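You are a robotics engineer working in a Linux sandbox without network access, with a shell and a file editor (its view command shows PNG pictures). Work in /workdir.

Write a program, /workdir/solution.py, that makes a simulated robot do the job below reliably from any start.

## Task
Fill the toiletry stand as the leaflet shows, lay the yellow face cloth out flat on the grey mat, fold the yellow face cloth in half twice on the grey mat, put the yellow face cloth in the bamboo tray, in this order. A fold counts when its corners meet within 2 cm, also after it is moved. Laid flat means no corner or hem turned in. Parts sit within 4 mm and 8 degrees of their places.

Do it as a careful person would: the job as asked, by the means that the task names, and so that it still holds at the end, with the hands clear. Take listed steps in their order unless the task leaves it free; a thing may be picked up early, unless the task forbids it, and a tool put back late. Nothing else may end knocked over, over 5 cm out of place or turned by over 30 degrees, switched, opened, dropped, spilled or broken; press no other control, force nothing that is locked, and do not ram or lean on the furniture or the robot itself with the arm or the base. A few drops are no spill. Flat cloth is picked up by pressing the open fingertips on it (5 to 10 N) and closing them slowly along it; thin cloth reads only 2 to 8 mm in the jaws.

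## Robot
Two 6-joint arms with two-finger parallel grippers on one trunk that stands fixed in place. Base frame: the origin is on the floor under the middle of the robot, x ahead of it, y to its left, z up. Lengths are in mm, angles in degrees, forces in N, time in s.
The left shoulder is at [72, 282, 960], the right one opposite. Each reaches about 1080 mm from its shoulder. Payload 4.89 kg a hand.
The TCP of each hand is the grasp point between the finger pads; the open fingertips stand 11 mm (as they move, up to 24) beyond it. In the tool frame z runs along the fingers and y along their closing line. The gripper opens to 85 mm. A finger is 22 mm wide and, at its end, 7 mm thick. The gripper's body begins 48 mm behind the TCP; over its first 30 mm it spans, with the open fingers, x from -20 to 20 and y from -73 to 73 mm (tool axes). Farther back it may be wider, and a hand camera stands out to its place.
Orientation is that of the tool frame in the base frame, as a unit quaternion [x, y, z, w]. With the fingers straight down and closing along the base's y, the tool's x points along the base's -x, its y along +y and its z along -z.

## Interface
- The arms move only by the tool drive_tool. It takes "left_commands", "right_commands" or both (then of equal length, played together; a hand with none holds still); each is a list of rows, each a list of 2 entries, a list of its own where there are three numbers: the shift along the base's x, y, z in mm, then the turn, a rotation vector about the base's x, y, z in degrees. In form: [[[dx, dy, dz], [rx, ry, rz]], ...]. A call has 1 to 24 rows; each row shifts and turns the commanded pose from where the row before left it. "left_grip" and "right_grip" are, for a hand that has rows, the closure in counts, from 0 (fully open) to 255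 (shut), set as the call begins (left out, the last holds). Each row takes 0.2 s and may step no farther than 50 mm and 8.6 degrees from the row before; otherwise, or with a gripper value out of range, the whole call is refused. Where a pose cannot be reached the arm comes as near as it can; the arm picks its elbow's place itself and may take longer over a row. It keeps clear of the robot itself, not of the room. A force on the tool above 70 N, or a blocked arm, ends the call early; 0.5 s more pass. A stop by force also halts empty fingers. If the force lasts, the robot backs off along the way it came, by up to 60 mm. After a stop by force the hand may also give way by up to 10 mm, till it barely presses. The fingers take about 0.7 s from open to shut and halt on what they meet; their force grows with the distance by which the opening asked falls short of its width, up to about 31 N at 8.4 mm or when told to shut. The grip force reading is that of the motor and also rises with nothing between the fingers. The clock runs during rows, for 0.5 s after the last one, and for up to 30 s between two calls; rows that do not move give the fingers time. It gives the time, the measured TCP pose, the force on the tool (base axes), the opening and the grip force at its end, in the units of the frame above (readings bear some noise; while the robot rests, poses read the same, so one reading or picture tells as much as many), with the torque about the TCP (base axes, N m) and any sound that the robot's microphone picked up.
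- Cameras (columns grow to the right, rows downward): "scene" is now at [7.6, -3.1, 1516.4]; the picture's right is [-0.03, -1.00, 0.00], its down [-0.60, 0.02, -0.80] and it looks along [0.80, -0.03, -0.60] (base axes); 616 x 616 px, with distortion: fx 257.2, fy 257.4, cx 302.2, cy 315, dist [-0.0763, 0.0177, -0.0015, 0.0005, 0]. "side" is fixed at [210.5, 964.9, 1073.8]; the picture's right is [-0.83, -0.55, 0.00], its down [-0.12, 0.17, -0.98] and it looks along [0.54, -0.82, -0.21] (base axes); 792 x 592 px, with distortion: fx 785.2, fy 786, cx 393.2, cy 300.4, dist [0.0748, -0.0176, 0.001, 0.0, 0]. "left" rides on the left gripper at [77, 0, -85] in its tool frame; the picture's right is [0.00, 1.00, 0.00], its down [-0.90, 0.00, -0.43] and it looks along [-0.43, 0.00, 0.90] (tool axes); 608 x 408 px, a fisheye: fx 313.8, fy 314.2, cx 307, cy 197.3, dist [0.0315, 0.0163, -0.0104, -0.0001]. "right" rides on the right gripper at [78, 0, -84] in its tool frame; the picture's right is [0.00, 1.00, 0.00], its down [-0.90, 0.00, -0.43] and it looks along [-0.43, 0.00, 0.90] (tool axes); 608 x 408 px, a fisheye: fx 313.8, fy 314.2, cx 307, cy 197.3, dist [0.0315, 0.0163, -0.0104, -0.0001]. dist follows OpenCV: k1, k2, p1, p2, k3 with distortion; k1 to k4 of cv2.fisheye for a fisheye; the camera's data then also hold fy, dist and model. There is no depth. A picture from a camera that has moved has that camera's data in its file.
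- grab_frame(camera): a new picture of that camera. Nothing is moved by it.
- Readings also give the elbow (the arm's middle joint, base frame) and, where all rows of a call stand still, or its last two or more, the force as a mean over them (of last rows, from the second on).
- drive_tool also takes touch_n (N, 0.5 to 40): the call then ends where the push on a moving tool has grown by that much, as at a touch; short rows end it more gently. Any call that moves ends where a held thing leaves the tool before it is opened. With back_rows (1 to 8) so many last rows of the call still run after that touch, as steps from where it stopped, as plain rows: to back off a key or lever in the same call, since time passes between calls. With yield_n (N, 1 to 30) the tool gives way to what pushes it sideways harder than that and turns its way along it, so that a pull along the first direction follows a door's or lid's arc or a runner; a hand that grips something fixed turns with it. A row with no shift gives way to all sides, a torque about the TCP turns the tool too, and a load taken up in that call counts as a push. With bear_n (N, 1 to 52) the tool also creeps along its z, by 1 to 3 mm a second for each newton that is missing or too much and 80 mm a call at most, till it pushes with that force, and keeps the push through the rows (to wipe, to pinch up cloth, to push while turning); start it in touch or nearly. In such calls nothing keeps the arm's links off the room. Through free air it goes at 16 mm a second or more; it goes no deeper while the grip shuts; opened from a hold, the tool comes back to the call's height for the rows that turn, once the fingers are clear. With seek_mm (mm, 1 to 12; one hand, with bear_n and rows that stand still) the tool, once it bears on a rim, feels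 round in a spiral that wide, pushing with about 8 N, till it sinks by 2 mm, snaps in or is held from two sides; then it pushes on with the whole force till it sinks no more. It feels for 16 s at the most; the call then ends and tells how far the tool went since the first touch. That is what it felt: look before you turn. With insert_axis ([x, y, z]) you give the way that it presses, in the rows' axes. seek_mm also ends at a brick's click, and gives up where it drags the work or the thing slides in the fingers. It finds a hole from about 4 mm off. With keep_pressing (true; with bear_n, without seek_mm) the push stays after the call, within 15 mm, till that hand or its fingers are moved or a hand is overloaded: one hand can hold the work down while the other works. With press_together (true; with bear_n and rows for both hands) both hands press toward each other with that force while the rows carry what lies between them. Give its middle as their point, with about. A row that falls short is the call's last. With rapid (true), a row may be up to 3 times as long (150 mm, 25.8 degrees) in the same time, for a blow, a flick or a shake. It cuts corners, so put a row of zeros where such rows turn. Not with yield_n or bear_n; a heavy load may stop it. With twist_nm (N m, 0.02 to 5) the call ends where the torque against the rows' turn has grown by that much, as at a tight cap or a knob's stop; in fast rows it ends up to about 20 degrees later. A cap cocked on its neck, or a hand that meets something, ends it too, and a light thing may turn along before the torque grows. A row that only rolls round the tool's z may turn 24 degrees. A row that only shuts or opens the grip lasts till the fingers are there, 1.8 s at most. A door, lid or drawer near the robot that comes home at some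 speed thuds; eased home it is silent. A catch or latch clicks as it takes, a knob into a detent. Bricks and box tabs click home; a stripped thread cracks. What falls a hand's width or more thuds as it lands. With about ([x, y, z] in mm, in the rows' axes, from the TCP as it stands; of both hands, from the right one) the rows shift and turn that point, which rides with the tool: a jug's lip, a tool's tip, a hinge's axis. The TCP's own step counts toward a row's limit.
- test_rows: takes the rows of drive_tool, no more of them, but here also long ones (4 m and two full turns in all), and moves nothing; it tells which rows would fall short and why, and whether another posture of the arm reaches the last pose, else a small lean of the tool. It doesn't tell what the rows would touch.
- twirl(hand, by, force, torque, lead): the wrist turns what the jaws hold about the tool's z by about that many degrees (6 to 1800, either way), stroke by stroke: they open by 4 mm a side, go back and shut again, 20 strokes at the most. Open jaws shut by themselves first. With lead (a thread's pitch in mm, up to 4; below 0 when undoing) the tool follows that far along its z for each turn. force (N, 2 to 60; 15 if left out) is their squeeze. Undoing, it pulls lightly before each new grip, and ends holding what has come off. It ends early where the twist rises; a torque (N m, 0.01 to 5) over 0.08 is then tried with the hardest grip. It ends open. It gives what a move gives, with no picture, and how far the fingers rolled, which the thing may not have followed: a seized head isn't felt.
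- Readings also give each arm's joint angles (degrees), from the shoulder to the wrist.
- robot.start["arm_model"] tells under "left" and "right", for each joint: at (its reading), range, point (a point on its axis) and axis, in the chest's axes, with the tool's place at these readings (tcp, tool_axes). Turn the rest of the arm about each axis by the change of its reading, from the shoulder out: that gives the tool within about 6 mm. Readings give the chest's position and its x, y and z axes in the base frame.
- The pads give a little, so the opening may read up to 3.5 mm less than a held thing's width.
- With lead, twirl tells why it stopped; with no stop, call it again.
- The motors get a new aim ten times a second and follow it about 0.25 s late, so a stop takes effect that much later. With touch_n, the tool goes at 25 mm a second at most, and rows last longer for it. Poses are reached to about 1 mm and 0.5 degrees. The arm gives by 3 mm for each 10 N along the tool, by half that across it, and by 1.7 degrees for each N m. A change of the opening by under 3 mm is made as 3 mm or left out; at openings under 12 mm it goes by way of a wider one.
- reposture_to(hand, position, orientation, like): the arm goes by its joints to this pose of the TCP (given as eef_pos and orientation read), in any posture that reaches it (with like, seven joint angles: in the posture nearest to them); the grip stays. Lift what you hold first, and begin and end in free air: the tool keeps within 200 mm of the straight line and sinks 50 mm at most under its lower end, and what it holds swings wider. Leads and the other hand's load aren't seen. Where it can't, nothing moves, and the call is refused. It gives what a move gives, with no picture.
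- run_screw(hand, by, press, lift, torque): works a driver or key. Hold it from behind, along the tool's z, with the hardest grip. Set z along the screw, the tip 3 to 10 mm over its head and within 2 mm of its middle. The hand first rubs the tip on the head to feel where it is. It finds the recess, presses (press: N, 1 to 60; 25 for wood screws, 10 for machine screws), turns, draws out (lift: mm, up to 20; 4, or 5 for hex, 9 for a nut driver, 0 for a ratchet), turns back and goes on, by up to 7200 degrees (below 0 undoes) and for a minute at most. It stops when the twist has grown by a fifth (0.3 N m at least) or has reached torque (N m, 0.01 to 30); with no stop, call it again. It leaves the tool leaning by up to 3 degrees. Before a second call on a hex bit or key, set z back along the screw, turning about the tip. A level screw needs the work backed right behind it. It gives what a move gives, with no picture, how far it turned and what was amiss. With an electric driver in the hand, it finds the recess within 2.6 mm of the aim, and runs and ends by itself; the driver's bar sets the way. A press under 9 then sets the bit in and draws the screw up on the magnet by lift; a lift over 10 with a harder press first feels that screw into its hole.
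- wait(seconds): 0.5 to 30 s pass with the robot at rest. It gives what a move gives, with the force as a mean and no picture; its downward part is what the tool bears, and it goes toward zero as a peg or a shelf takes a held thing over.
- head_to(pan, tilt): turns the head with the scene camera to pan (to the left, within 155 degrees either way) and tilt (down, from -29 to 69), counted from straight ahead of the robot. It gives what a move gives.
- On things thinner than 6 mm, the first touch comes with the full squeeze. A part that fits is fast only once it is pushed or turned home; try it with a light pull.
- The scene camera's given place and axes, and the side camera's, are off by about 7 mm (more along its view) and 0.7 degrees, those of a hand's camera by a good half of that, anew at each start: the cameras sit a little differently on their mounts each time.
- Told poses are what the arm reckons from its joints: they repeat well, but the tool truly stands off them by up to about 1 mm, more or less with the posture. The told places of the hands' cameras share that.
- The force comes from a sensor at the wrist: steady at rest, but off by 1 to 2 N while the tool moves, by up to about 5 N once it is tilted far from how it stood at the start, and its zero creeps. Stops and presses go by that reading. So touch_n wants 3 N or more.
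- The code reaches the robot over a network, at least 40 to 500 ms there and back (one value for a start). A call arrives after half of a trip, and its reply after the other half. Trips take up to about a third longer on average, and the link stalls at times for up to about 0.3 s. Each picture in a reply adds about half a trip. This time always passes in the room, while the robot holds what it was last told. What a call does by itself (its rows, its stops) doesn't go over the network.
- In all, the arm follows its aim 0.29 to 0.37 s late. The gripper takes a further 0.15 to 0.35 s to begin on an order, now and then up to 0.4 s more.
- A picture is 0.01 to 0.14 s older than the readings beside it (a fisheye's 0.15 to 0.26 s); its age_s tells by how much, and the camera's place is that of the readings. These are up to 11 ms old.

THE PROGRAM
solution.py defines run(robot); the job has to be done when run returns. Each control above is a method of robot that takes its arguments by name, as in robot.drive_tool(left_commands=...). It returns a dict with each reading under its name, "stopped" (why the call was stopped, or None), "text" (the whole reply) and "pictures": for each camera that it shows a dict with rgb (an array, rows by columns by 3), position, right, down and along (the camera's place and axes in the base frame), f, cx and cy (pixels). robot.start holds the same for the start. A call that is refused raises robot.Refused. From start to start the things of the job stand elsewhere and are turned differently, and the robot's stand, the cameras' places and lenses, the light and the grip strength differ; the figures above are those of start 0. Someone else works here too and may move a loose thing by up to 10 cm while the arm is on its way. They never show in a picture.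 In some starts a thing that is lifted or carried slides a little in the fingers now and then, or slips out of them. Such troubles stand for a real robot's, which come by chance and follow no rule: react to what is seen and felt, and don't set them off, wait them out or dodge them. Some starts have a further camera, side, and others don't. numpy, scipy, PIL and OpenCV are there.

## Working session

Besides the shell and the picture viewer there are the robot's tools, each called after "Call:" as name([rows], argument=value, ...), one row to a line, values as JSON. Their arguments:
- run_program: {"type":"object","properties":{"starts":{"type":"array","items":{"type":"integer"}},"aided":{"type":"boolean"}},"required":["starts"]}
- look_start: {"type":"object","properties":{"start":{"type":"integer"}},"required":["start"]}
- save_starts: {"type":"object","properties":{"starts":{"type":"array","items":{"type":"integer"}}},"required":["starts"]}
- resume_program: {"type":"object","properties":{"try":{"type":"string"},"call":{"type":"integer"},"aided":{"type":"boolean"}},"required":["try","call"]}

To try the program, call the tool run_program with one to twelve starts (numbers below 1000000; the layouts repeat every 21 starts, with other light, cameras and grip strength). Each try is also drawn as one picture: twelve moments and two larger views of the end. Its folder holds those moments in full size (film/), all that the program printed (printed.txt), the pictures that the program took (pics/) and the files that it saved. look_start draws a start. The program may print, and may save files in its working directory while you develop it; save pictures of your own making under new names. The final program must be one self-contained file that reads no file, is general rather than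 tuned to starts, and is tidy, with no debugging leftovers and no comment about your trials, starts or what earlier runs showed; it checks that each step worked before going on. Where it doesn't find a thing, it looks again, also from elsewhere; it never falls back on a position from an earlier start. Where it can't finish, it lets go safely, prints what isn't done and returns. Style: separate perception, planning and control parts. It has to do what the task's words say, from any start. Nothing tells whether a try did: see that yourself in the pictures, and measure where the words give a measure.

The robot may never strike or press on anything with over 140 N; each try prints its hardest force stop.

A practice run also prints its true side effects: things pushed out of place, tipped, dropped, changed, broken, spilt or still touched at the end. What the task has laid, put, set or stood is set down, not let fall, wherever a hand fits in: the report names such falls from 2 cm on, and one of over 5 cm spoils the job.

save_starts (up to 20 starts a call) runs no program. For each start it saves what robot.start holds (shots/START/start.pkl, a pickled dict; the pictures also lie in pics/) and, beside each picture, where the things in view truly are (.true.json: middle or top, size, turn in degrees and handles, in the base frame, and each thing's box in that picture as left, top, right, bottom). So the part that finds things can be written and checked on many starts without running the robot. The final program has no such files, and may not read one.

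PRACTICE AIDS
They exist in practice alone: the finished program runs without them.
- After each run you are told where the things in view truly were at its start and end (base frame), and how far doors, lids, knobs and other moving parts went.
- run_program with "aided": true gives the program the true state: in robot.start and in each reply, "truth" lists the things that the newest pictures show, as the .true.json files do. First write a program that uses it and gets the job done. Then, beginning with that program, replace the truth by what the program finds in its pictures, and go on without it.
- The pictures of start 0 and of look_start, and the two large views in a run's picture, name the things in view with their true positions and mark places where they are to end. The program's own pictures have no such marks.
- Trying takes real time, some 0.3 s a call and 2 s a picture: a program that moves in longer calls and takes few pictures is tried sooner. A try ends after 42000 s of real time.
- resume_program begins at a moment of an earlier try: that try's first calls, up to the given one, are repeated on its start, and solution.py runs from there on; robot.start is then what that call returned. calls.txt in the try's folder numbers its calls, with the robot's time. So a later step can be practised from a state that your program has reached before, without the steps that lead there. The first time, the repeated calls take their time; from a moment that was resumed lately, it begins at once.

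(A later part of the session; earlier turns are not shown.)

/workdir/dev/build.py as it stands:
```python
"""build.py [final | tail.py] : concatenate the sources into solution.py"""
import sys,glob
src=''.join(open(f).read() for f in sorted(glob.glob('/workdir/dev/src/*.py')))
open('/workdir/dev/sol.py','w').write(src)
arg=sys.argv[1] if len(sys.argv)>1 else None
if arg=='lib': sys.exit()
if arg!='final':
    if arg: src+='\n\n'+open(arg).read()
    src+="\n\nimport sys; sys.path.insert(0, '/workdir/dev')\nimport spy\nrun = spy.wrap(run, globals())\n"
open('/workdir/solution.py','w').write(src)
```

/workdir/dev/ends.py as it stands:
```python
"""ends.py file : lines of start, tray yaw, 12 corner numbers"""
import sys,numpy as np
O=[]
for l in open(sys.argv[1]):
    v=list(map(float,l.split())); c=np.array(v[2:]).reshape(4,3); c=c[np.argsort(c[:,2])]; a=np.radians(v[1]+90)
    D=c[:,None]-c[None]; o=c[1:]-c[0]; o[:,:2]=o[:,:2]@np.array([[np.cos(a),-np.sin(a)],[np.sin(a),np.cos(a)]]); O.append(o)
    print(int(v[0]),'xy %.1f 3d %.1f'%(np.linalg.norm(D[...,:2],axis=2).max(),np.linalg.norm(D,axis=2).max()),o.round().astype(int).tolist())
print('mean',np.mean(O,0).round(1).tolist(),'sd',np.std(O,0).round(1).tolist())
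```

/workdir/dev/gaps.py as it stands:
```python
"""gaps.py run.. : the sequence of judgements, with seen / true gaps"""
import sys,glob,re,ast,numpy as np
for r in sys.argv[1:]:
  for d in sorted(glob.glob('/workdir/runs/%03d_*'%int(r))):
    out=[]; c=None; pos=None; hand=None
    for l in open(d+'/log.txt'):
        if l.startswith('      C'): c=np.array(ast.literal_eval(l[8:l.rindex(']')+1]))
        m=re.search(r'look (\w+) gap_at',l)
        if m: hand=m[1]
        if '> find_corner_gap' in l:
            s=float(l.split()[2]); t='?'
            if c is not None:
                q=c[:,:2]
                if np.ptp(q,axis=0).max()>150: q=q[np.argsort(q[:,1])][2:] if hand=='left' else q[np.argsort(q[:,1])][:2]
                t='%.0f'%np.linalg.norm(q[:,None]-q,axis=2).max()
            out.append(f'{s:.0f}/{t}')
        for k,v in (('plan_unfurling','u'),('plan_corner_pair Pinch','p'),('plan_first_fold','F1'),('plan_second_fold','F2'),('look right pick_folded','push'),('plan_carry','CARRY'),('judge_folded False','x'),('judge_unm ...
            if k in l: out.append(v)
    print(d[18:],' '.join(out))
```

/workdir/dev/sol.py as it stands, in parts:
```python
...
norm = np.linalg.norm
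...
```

Call:
run_program(starts=[14,23,68,74,76,47,63,200,201,202,203,204], aided=true)

```text
start 14: the program ran to its end; ended at 3510 s after 1250 calls; force stops 0; side effects: none; picture: runs/079_start14/film.png
truly, at the start (base frame, mm): toiletry stand middle [777.0, 167.0, 751.0], turned -86.0 degrees; footed soap dish middle [842.0, 298.0, 756.0], turned 88.0 degrees; shampoo bottle middle [748.0, 343.0, 782.0], turned -15.0 degrees; shower gel bottle middle [809.0, 414.0, 782.0], turned -46.0 degrees; lotion bottle middle [739.0, 440.0, 782.0], turned 87.0 degrees; tooth mug middle [679.0, 335.0, 777.0], turned 31.0 degrees; round guest soap middle [912.0, 289.0, 750.0], turned 84.0 degrees; yellow face cloth middle [1024.0, -378.0, 760.0], its own corners [[1072.0, -285.0, 743.0], [1077.0, -424.0, 743.0], [1046.0, -481.0, 743.0], [904.0, -308.0, 748.0]], 35% lying open; grey mat top [785.0, -100.0, 743.0], turned -90.0 degrees; bamboo tray top [712.0, -460.0, 746.0], turned -83.0 degrees; bamboo tray middle [712.0, -460.0, 753.0], turned -83.0 degrees
truly, at the end (base frame, mm): toiletry stand middle [777.0, 167.0, 751.0], turned -86.0 degrees; footed soap dish middle [662.0, 160.0, 762.0], turned 73.0 degrees; shampoo bottle middle [728.0, 164.0, 788.0], turned -31.0 degrees; shower gel bottle middle [781.0, 168.0, 788.0], turned -65.0 degrees; lotion bottle middle [836.0, 172.0, 788.0], turned 67.0 degrees; tooth mug middle [898.0, 176.0, 783.0], turned 21.0 degrees; round guest soap middle [662.0, 160.0, 782.0], turned 69.0 degrees; yellow face cloth middle [712.0, -457.0, 758.0], its own corners [[652.0, -534.0, 756.0], [653.0, -528.0, 749.0], [648.0, -523.0, 767.0], [656.0, -538.0, 760.0]], 27% lying open; grey mat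 top [785.0, -100.0, 743.0], turned -90.0 degrees; bamboo tray top [712.0, -460.0, 746.0], turned -83.0 degrees; bamboo tray middle [712.0, -460.0, 753.0], turned -83.0 degrees

start 23: the program ran to its end; ended at 836 s after 363 calls; force stops 0; side effects: none; picture: runs/079_start23/film.png
truly, at the start (base frame, mm): toiletry stand middle [785.0, 250.0, 751.0], turned -90.0 degrees; footed soap dish middle [639.0, 353.0, 756.0], turned -101.0 degrees; shampoo bottle middle [831.0, 325.0, 782.0], turned -151.0 degrees; shower gel bottle middle [943.0, 424.0, 782.0], turned 72.0 degrees; lotion bottle middle [854.0, 404.0, 782.0], turned -142.0 degrees; tooth mug middle [939.0, 341.0, 777.0], turned 2.0 degrees; round guest soap middle [683.0, 554.0, 750.0], turned 155.0 degrees; yellow face cloth middle [991.0, -328.0, 760.0], its own corners [[1052.0, -236.0, 743.0], [1046.0, -376.0, 743.0], [1014.0, -432.0, 743.0], [871.0, -253.0, 748.0]], 36% lying open; grey mat top [785.0, 0.0, 743.0], turned -90.0 degrees; bamboo tray top [709.0, -328.0, 746.0], turned -90.0 degrees; bamboo tray middle [709.0, -328.0, 753.0], turned -90.0 degrees
truly, at the end (base frame, mm): toiletry stand middle [785.0, 250.0, 751.0], turned -90.0 degrees; footed soap dish middle [670.0, 250.0, 762.0], turned -110.0 degrees; shampoo bottle middle [736.0, 250.0, 788.0], turned -91.0 degrees; shower gel bottle middle [789.0, 251.0, 788.0], turned 62.0 degrees; lotion bottle middle [844.0, 250.0, 788.0], turned 177.0 degrees; tooth mug middle [906.0, 250.0, 783.0], turned 42.0 degrees; round guest soap middle [670.0, 250.0, 782.0], turned 126.0 degrees; yellow face cloth middle [707.0, -326.0, 758.0], its own corners [[638.0, -386.0, 768.0], [640.0, -400.0,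 759.0], [638.0, -397.0, 754.0], [639.0, -386.0, 749.0]], 26% lying open; grey mat top [785.0, 0.0, 743.0], turned -90.0 degrees; bamboo tray top [709.0, -328.0, 746.0], turned -90.0 degrees; bamboo tray middle [709.0, -328.0, 753.0], turned -90.0 degrees

start 68: the program ran to its end; ended at 1597 s after 671 calls; force stops 0; side effects: none; picture: runs/079_start68/film.png
truly, at the start (base frame, mm): toiletry stand middle [798.0, 211.0, 751.0], turned -89.0 degrees; footed soap dish middle [642.0, 312.0, 756.0], turned -130.0 degrees; shampoo bottle middle [808.0, 333.0, 782.0], turned 121.0 degrees; shower gel bottle middle [888.0, 358.0, 782.0], turned -159.0 degrees; lotion bottle middle [759.0, 449.0, 782.0], turned -153.0 degrees; tooth mug middle [738.0, 301.0, 777.0], turned -23.0 degrees; round guest soap middle [690.0, 407.0, 750.0], turned -71.0 degrees; yellow face cloth middle [1001.0, -354.0, 757.0], its own corners [[1084.0, -278.0, 743.0], [1029.0, -418.0, 743.0], [979.0, -457.0, 743.0], [920.0, -240.0, 747.0]], 36% lying open; grey mat top [785.0, -50.0, 743.0], turned -90.0 degrees; bamboo tray top [724.0, -410.0, 746.0], turned -85.0 degrees; bamboo tray middle [724.0, -410.0, 753.0], turned -85.0 degrees
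truly, at the end (base frame, mm): toiletry stand middle [798.0, 210.0, 751.0], turned -89.0 degrees; footed soap dish middle [682.0, 209.0, 762.0], turned -138.0 degrees; shampoo bottle middle [749.0, 209.0, 788.0], turned 117.0 degrees; shower gel bottle middle [803.0, 211.0, 788.0], turned 179.0 degrees; lotion bottle middle [858.0, 211.0, 788.0], turned -171.0 degrees; tooth mug middle [919.0, 211.0, 783.0], turned -11.0 degrees; round guest soap middle [683.0, 211.0, 782.0], turned -91.0 degrees; yellow face cloth middle [721.0, -408.0, 758.0], its own corners [[654.0, -470.0, 769.0], [656.0, -485.0, 758.0], [662.0, -481.0, 754.0], [658.0, -470.0, 750.0]], 27% lying open; grey mat top [785.0, -50.0, 743.0], turned -90.0 degrees; bamboo tray top [724.0, -410.0, 746.0], turned -85.0 degrees; bamboo tray middle [724.0, -410.0, 753.0], turned -85.0 degrees

start 74: the program ran to its end; ended at 1421 s after 605 calls; force stops 0; side effects: none; picture: runs/079_start74/film.png
truly, at the start (base frame, mm): toiletry stand middle [841.0, 236.0, 751.0], turned -91.0 degrees; footed soap dish middle [823.0, 554.0, 756.0], turned -127.0 degrees; shampoo bottle middle [978.0, 445.0, 782.0], turned 73.0 degrees; shower gel bottle middle [631.0, 359.0, 782.0], turned -128.0 degrees; lotion bottle middle [802.0, 311.0, 782.0], turned 77.0 degrees; tooth mug middle [793.0, 409.0, 777.0], turned -134.0 degrees; round guest soap middle [945.0, 363.0, 750.0], turned -151.0 degrees; yellow face cloth middle [983.0, -288.0, 760.0], its own corners [[1027.0, -189.0, 743.0], [1036.0, -332.0, 743.0], [1013.0, -389.0, 743.0], [862.0, -219.0, 747.0]], 34% lying open; grey mat top [785.0, 0.0, 743.0], turned -90.0 degrees; bamboo tray top [711.0, -346.0, 746.0],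 turned -99.0 degrees; bamboo tray middle [711.0, -346.0, 753.0], turned -99.0 degrees
truly, at the end (base frame, mm): toiletry stand middle [841.0, 236.0, 751.0], turned -91.0 degrees; footed soap dish middle [726.0, 238.0, 762.0], turned -152.0 degrees; shampoo bottle middle [791.0, 237.0, 788.0], turned 59.0 degrees; shower gel bottle middle [846.0, 236.0, 788.0], turned -138.0 degrees; lotion bottle middle [900.0, 236.0, 788.0], turned 133.0 degrees; tooth mug middle [962.0, 236.0, 783.0], turned -129.0 degrees; round guest soap middle [726.0, 238.0, 782.0], turned -162.0 degrees; yellow face cloth middle [714.0, -341.0, 759.0], its own corners [[641.0, -407.0, 755.0], [641.0, -392.0, 749.0], [648.0, -399.0, 774.0], [650.0, -384.0, 760.0]], 27% lying open; grey mat top [785.0, 0.0, 743.0], turned -90.0 degrees; bamboo tray top [711.0, -346.0, 746.0], turned -99.0 degrees; bamboo tray middle [711.0, -346.0, 753.0], turned -99.0 degrees

start 76: the program ran to its end; ended at 1936 s after 728 calls; force stops 0; side effects: none; picture: runs/079_start76/film.png
truly, at the start (base frame, mm): toiletry stand middle [792.0, 290.0, 751.0], turned -90.0 degrees; footed soap dish middle [688.0, 591.0, 756.0], turned 78.0 degrees; shampoo bottle middle [865.0, 470.0, 782.0], turned 87.0 degrees; shower gel bottle middle [760.0, 409.0, 782.0], turned 111.0 degrees; lotion bottle middle [802.0, 493.0, 782.0], turned -149.0 degrees; tooth mug middle [835.0, 572.0, 777.0], turned -87.0 degrees; round guest soap middle [947.0, 445.0, 750.0], turned 18.0 degrees; yellow face cloth middle [988.0, -304.0, 759.0], its own corners [[1043.0, -212.0, 743.0], [1039.0, -354.0, 743.0], [1006.0, -409.0, 743.0], [867.0, -231.0, 748.0]], 36% lying open; grey mat top [785.0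, 50.0, 743.0], turned -90.0 degrees; bamboo tray top [715.0, -256.0, 746.0], turned -88.0 degrees; bamboo tray middle [715.0, -256.0, 753.0], turned -88.0 degrees
truly, at the end (base frame, mm): toiletry stand middle [792.0, 290.0, 751.0], turned -90.0 degrees; footed soap dish middle [677.0, 291.0, 762.0], turned 51.0 degrees; shampoo bottle middle [743.0, 291.0, 788.0], turned 72.0 degrees; shower gel bottle middle [796.0, 290.0, 788.0], turned 100.0 degrees; lotion bottle middle [852.0, 290.0, 788.0], turned -164.0 degrees; tooth mug middle [913.0, 291.0, 783.0], turned -107.0 degrees; round guest soap middle [677.0, 291.0, 782.0], turned 3.0 degrees; yellow face cloth middle [717.0, -258.0, 760.0], its own corners [[655.0, -326.0, 749.0], [660.0, -335.0, 758.0], [648.0, -328.0, 759.0], [656.0, -326.0, 770.0]], 25% lying open; grey mat top [785.0, 50.0, 743.0], turned -90.0 degrees; bamboo tray top [715.0, -257.0, 746.0], turned -88.0 degrees

start 47: the program ran to its end; ended at 595 s after 298 calls; force stops 0; side effects: none; picture: runs/079_start47/film.png
truly, at the start (base frame, mm): toiletry stand middle [798.0, 211.0, 751.0], turned -89.0 degrees; footed soap dish middle [642.0, 312.0, 756.0], turned -130.0 degrees; shampoo bottle middle [808.0, 333.0, 782.0], turned 121.0 degrees; shower gel bottle middle [888.0, 358.0, 782.0], turned -159.0 degrees; lotion bottle middle [759.0, 449.0, 782.0], turned -153.0 degrees; tooth mug middle [738.0, 301.0, 777.0], turned -23.0 degrees; round guest soap middle [690.0, 407.0, 750.0], turned -71.0 degrees; yellow face cloth middle [1001.0, -354.0, 757.0], its own corners [[1084.0, -278.0, 743.0], [1029.0, -418.0, 743.0], [979.0, -457.0, 743.0], [920.0, -240.0, 747.0]], 36% lying open; grey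 mat top [785.0, -50.0, 743.0], turned -90.0 degrees; bamboo tray top [724.0, -410.0, 746.0], turned -85.0 degrees; bamboo tray middle [724.0, -410.0, 753.0], turned -85.0 degrees
truly, at the end (base frame, mm): toiletry stand middle [798.0, 211.0, 751.0], turned -89.0 degrees; footed soap dish middle [684.0, 209.0, 762.0], turned -138.0 degrees; shampoo bottle middle [749.0, 210.0, 788.0], turned 110.0 degrees; shower gel bottle middle [803.0, 211.0, 788.0], turned -177.0 degrees; lotion bottle middle [857.0, 212.0, 788.0], turned -171.0 degrees; tooth mug middle [919.0, 212.0, 783.0], turned -70.0 degrees; round guest soap middle [684.0, 210.0, 782.0], turned -92.0 degrees; yellow face cloth middle [719.0, -413.0, 758.0], its own corners [[658.0, -480.0, 773.0], [658.0, -492.0, 762.0], [664.0, -493.0, 755.0], [657.0, -481.0, 751.0]], 27% lying open; grey mat top [785.0, -50.0, 743.0], turned -90.0 degrees; bamboo tray top [724.0, -410.0, 746.0], turned -85.0 degrees; bamboo tray middle [724.0, -410.0, 753.0], turned -85.0 degrees

start 63: the program ran to its end; ended at 827 s after 377 calls; force stops 0; side effects: none; picture: runs/079_start63/film.png
truly, at the start (base frame, mm): toiletry stand middle [830.0, 246.0, 751.0], turned -95.0 degrees; footed soap dish middle [700.0, 412.0, 756.0], turned -83.0 degrees; shampoo bottle middle [920.0, 478.0, 782.0], turned 65.0 degrees; shower gel bottle middle [847.0, 354.0, 782.0], turned -103.0 degrees; lotion bottle middle [626.0, 459.0, 782.0], turned -79.0 degrees; tooth mug middle [962.0, 366.0, 777.0], turned 63.0 degrees; round guest soap middle [826.0, 516.0, 750.0], turned 36.0 degrees; yellow face cloth middle [991.0, -355.0, 758.0], its own corners [[1059.0, -271.0, 743.0], [1026.0, -414.0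, 743.0], [986.0, -458.0, 743.0], [886.0, -264.0, 748.0]], 35% lying open; grey mat top [785.0, 0.0, 743.0], turned -90.0 degrees; bamboo tray top [736.0, -317.0, 746.0], turned -89.0 degrees; bamboo tray middle [736.0, -317.0, 753.0], turned -89.0 degrees; leaflet middle [1117.0, 232.0, 873.0], turned -89.0 degrees
truly, at the end (base frame, mm): toiletry stand middle [830.0, 246.0, 751.0], turned -95.0 degrees; footed soap dish middle [716.0, 258.0, 762.0], turned -96.0 degrees; shampoo bottle middle [781.0, 251.0, 788.0], turned 48.0 degrees; shower gel bottle middle [835.0, 247.0, 788.0], turned -112.0 degrees; lotion bottle middle [888.0, 242.0, 788.0], turned -95.0 degrees; tooth mug middle [951.0, 236.0, 783.0], turned 55.0 degrees; round guest soap middle [715.0, 258.0, 782.0], turned 14.0 degrees; yellow face cloth middle [731.0, -316.0, 760.0], its own corners [[671.0, -388.0, 749.0], [671.0, -392.0, 755.0], [668.0, -390.0, 760.0], [668.0, -377.0, 767.0]], 27% lying open; grey mat top [785.0, 0.0, 743.0], turned -90.0 degrees; bamboo tray top [736.0, -317.0, 746.0], turned -89.0 degrees

start 200: the program ran to its end; ended at 784 s after 337 calls; force stops 0; side effects: none; picture: runs/079_start200/film.png
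truly, at the start (base frame, mm): toiletry stand middle [841.0, 236.0, 751.0], turned -91.0 degrees; footed soap dish middle [823.0, 554.0, 756.0], turned -127.0 degrees; shampoo bottle middle [978.0, 445.0, 782.0], turned 73.0 degrees; shower gel bottle middle [631.0, 358.0, 782.0], turned -128.0 degrees; lotion bottle middle [802.0, 311.0, 782.0], turned 77.0 degrees; tooth mug middle [793.0, 409.0, 777.0], turned -134.0 degrees; round guest soap middle [946.0, 362.0, 750.0], turned -151.0 degrees; yellow face cloth middle [983.0, -288.0, 760.0], its own corners [[1027.0, -190.0, 743.0], [1036.0, -332.0, 743.0], [1013.0, -389.0, 743.0], [862.0, -219.0, 747.0]], 34% lying open; grey mat top [785.0, 0.0, 743.0], turned -90.0 degrees; bamboo tray top [711.0, -346.0, 746.0], turned -99.0 degrees; bamboo tray middle [711.0, -346.0, 753.0], turned -99.0 degrees
truly, at the end (base frame, mm): toiletry stand middle [841.0, 236.0, 751.0], turned -91.0 degrees; footed soap dish middle [727.0, 238.0, 762.0], turned -150.0 degrees; shampoo bottle middle [792.0, 237.0, 788.0], turned 58.0 degrees; shower gel bottle middle [846.0, 236.0, 788.0], turned -140.0 degrees; lotion bottle middle [900.0, 235.0, 788.0], turned 133.0 degrees; tooth mug middle [962.0, 235.0, 783.0], turned -129.0 degrees; round guest soap middle [726.0, 238.0, 782.0], turned -162.0 degrees; yellow face cloth middle [708.0, -344.0, 758.0], its own corners [[633.0, -393.0, 771.0], [629.0, -405.0, 761.0], [631.0, -406.0, 754.0], [632.0, -390.0, 749.0]], 27% lying open; grey mat top [785.0, 0.0, 743.0], turned -90.0 degrees; bamboo tray top [711.0, -346.0, 746.0], turned -99.0 degrees; bamboo tray middle [711.0, -346.0, 753.0], turned -99.0 degrees

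start 201: the program ran to its end; ended at 689 s after 301 calls; force stops 0; side effects: none; picture: runs/079_start201/film.png
truly, at the start (base frame, mm): toiletry stand middle [844.0, 271.0, 751.0], turned -87.0 degrees; footed soap dish middle [622.0, 362.0, 756.0], turned -157.0 degrees; shampoo bottle middle [849.0, 511.0, 782.0], turned -83.0 degrees; shower gel bottle middle [719.0, 388.0, 782.0], turned 169.0 degrees; lotion bottle middle [787.0, 391.0, 782.0], turned -61.0 degrees; tooth mug middle [667.0, 462.0, 777.0], turned 98.0 degrees; round guest soap middle [874.0, 375.0, 750.0], turned -109.0 degrees; yellow face cloth middle [1027.0, -274.0, 758.0], its own corners [[1089.0, -184.0, 743.0], [1075.0, -328.0, 743.0], [1038.0, -378.0, 743.0], [910.0, -193.0, 748.0]], 36% lying open; grey mat top [785.0, 0.0, 743.0], turned -90.0 degrees; bamboo tray top [733.0, -352.0, 746.0], turned -93.0 degrees; bamboo tray middle [733.0, -352.0, 753.0], turned -93.0 degrees
truly, at the end (base frame, mm): toiletry stand middle [844.0, 271.0, 751.0], turned -87.0 degrees; footed soap dish middle [730.0, 265.0, 762.0], turned -164.0 degrees; shampoo bottle middle [796.0, 268.0, 788.0], turned -101.0 degrees; shower gel bottle middle [849.0, 271.0, 788.0], turned 160.0 degrees; lotion bottle middle [904.0, 274.0, 788.0], turned -68.0 degrees; tooth mug middle [966.0, 278.0, 783.0], turned 85.0 degrees; round guest soap middle [730.0, 265.0, 782.0], turned -118.0 degrees; yellow face cloth middle [734.0, -349.0, 759.0], its own corners [[660.0, -413.0, 760.0], [671.0, -420.0, 755.0], [664.0, -409.0, 749.0], [663.0, -410.0, 774.0]], 27% lying open; grey mat top [785.0, 0.0, 743.0], turned -90.0 degrees; bamboo tray top [733.0, -352.0, 746.0], turned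 -93.0 degrees; bamboo tray middle [733.0, -352.0, 753.0], turned -93.0 degrees

start 202: the program ran to its end; ended at 714 s after 271 calls; force stops 0; side effects: none; picture: runs/079_start202/film.png
truly, at the start (base frame, mm): toiletry stand middle [792.0, 290.0, 751.0], turned -90.0 degrees; footed soap dish middle [688.0, 591.0, 756.0], turned 78.0 degrees; shampoo bottle middle [865.0, 470.0, 782.0], turned 87.0 degrees; shower gel bottle middle [760.0, 409.0, 782.0], turned 111.0 degrees; lotion bottle middle [802.0, 493.0, 782.0], turned -149.0 degrees; tooth mug middle [835.0, 572.0, 777.0], turned -87.0 degrees; round guest soap middle [947.0, 445.0, 750.0], turned 18.0 degrees; yellow face cloth middle [988.0, -304.0, 759.0], its own corners [[1043.0, -212.0, 743.0], [1039.0, -354.0, 743.0], [1006.0, -409.0, 743.0], [867.0, -231.0, 748.0]], 36% lying open; grey mat top [785.0, 50.0, 743.0], turned -90.0 degrees; bamboo tray top [715.0, -256.0, 746.0], turned -88.0 degrees; bamboo tray middle [715.0, -256.0, 753.0], turned -88.0 degrees
truly, at the end (base frame, mm): toiletry stand middle [792.0, 290.0, 751.0], turned -90.0 degrees; footed soap dish middle [677.0, 289.0, 762.0], turned 51.0 degrees; shampoo bottle middle [743.0, 290.0, 788.0], turned 73.0 degrees; shower gel bottle middle [797.0, 290.0, 788.0], turned 102.0 degrees; lotion bottle middle [851.0, 291.0, 788.0], turned -164.0 degrees; tooth mug middle [914.0, 290.0, 783.0], turned -106.0 degrees; round guest soap middle [677.0, 289.0, 782.0], turned 4.0 degrees; yellow face cloth middle [714.0, -254.0, 758.0], its own corners [[650.0, -315.0, 777.0], [650.0, -330.0, 760.0], [650.0, -327.0, 754.0], [645.0, -314.0, 750.0]], 27% lying open; grey mat top [785.0, 50.0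, 743.0], turned -90.0 degrees; bamboo tray top [715.0, -257.0, 746.0], turned -88.0 degrees

start 203: the program ran to its end; ended at 618 s after 270 calls; force stops 0; side effects: none; picture: runs/079_start203/film.png
truly, at the start (base frame, mm): toiletry stand middle [777.0, 167.0, 751.0], turned -86.0 degrees; footed soap dish middle [842.0, 298.0, 756.0], turned 88.0 degrees; shampoo bottle middle [748.0, 343.0, 782.0], turned -15.0 degrees; shower gel bottle middle [809.0, 414.0, 782.0], turned -46.0 degrees; lotion bottle middle [739.0, 440.0, 782.0], turned 87.0 degrees; tooth mug middle [679.0, 335.0, 777.0], turned 31.0 degrees; round guest soap middle [912.0, 289.0, 750.0], turned 84.0 degrees; yellow face cloth middle [1024.0, -378.0, 760.0], its own corners [[1072.0, -285.0, 743.0], [1077.0, -424.0, 743.0], [1046.0, -481.0, 743.0], [904.0, -308.0, 748.0]], 35% lying open; grey mat top [785.0, -100.0, 743.0], turned -90.0 degrees; bamboo tray top [712.0, -460.0, 746.0], turned -83.0 degrees; bamboo tray middle [712.0, -460.0, 753.0], turned -83.0 degrees
truly, at the end (base frame, mm): toiletry stand middle [777.0, 167.0, 751.0], turned -86.0 degrees; footed soap dish middle [662.0, 160.0, 762.0], turned 77.0 degrees; shampoo bottle middle [729.0, 165.0, 788.0], turned -30.0 degrees; shower gel bottle middle [781.0, 168.0, 788.0], turned -65.0 degrees; lotion bottle middle [837.0, 172.0, 788.0], turned 68.0 degrees; tooth mug middle [898.0, 176.0, 783.0], turned 21.0 degrees; round guest soap middle [663.0, 161.0, 782.0], turned 69.0 degrees; yellow face cloth middle [713.0, -463.0, 758.0], its own corners [[653.0, -525.0, 769.0], [650.0, -540.0, 760.0], [653.0, -537.0, 755.0], [649.0, -536.0, 749.0]], 27% lying open; grey mat top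 [785.0, -100.0, 743.0], turned -90.0 degrees; bamboo tray top [712.0, -460.0, 746.0], turned -83.0 degrees; bamboo tray middle [712.0, -460.0, 753.0], turned -83.0 degrees

start 204: the program ran to its end; ended at 1134 s after 462 calls; force stops 0; side effects: none; picture: runs/079_start204/film.png
truly, at the start (base frame, mm): toiletry stand middle [873.0, 244.0, 751.0], turned -90.0 degrees; footed soap dish middle [758.0, 502.0, 756.0], turned 142.0 degrees; shampoo bottle middle [910.0, 487.0, 782.0], turned 56.0 degrees; shower gel bottle middle [682.0, 381.0, 782.0], turned -19.0 degrees; lotion bottle middle [677.0, 554.0, 782.0], turned -95.0 degrees; tooth mug middle [906.0, 370.0, 777.0], turned 147.0 degrees; round guest soap middle [779.0, 353.0, 750.0], turned -93.0 degrees; yellow face cloth middle [1048.0, -373.0, 759.0], its own corners [[1128.0, -300.0, 743.0], [1085.0, -432.0, 743.0], [1044.0, -479.0, 743.0], [950.0, -271.0, 748.0]], 36% lying open; grey mat top [835.0, 0.0, 743.0], turned -90.0 degrees; bamboo tray top [767.0, -359.0, 746.0], turned -81.0 degrees; bamboo tray middle [767.0, -359.0, 753.0], turned -81.0 degrees
truly, at the end (base frame, mm): toiletry stand middle [873.0, 244.0, 751.0], turned -90.0 degrees; footed soap dish middle [758.0, 246.0, 762.0], turned 121.0 degrees; shampoo bottle middle [824.0, 245.0, 788.0], turned 39.0 degrees; shower gel bottle middle [878.0, 244.0, 788.0], turned -28.0 degrees; lotion bottle middle [933.0, 244.0, 788.0], turned -118.0 degrees; tooth mug middle [995.0, 243.0, 783.0], turned 140.0 degrees; round guest soap middle [758.0, 245.0, 782.0], turned -102.0 degrees; yellow face cloth middle [768.0, -362.0, 758.0], its own corners [[709.0, -439.0, 761.0], [704.0, -430.0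, 768.0], [702.0, -433.0, 749.0], [720.0, -442.0, 755.0]], 27% lying open; grey mat top [835.0, 0.0, 743.0], turned -90.0 degrees; bamboo tray top [767.0, -359.0, 746.0], turned -81.0 degrees
```

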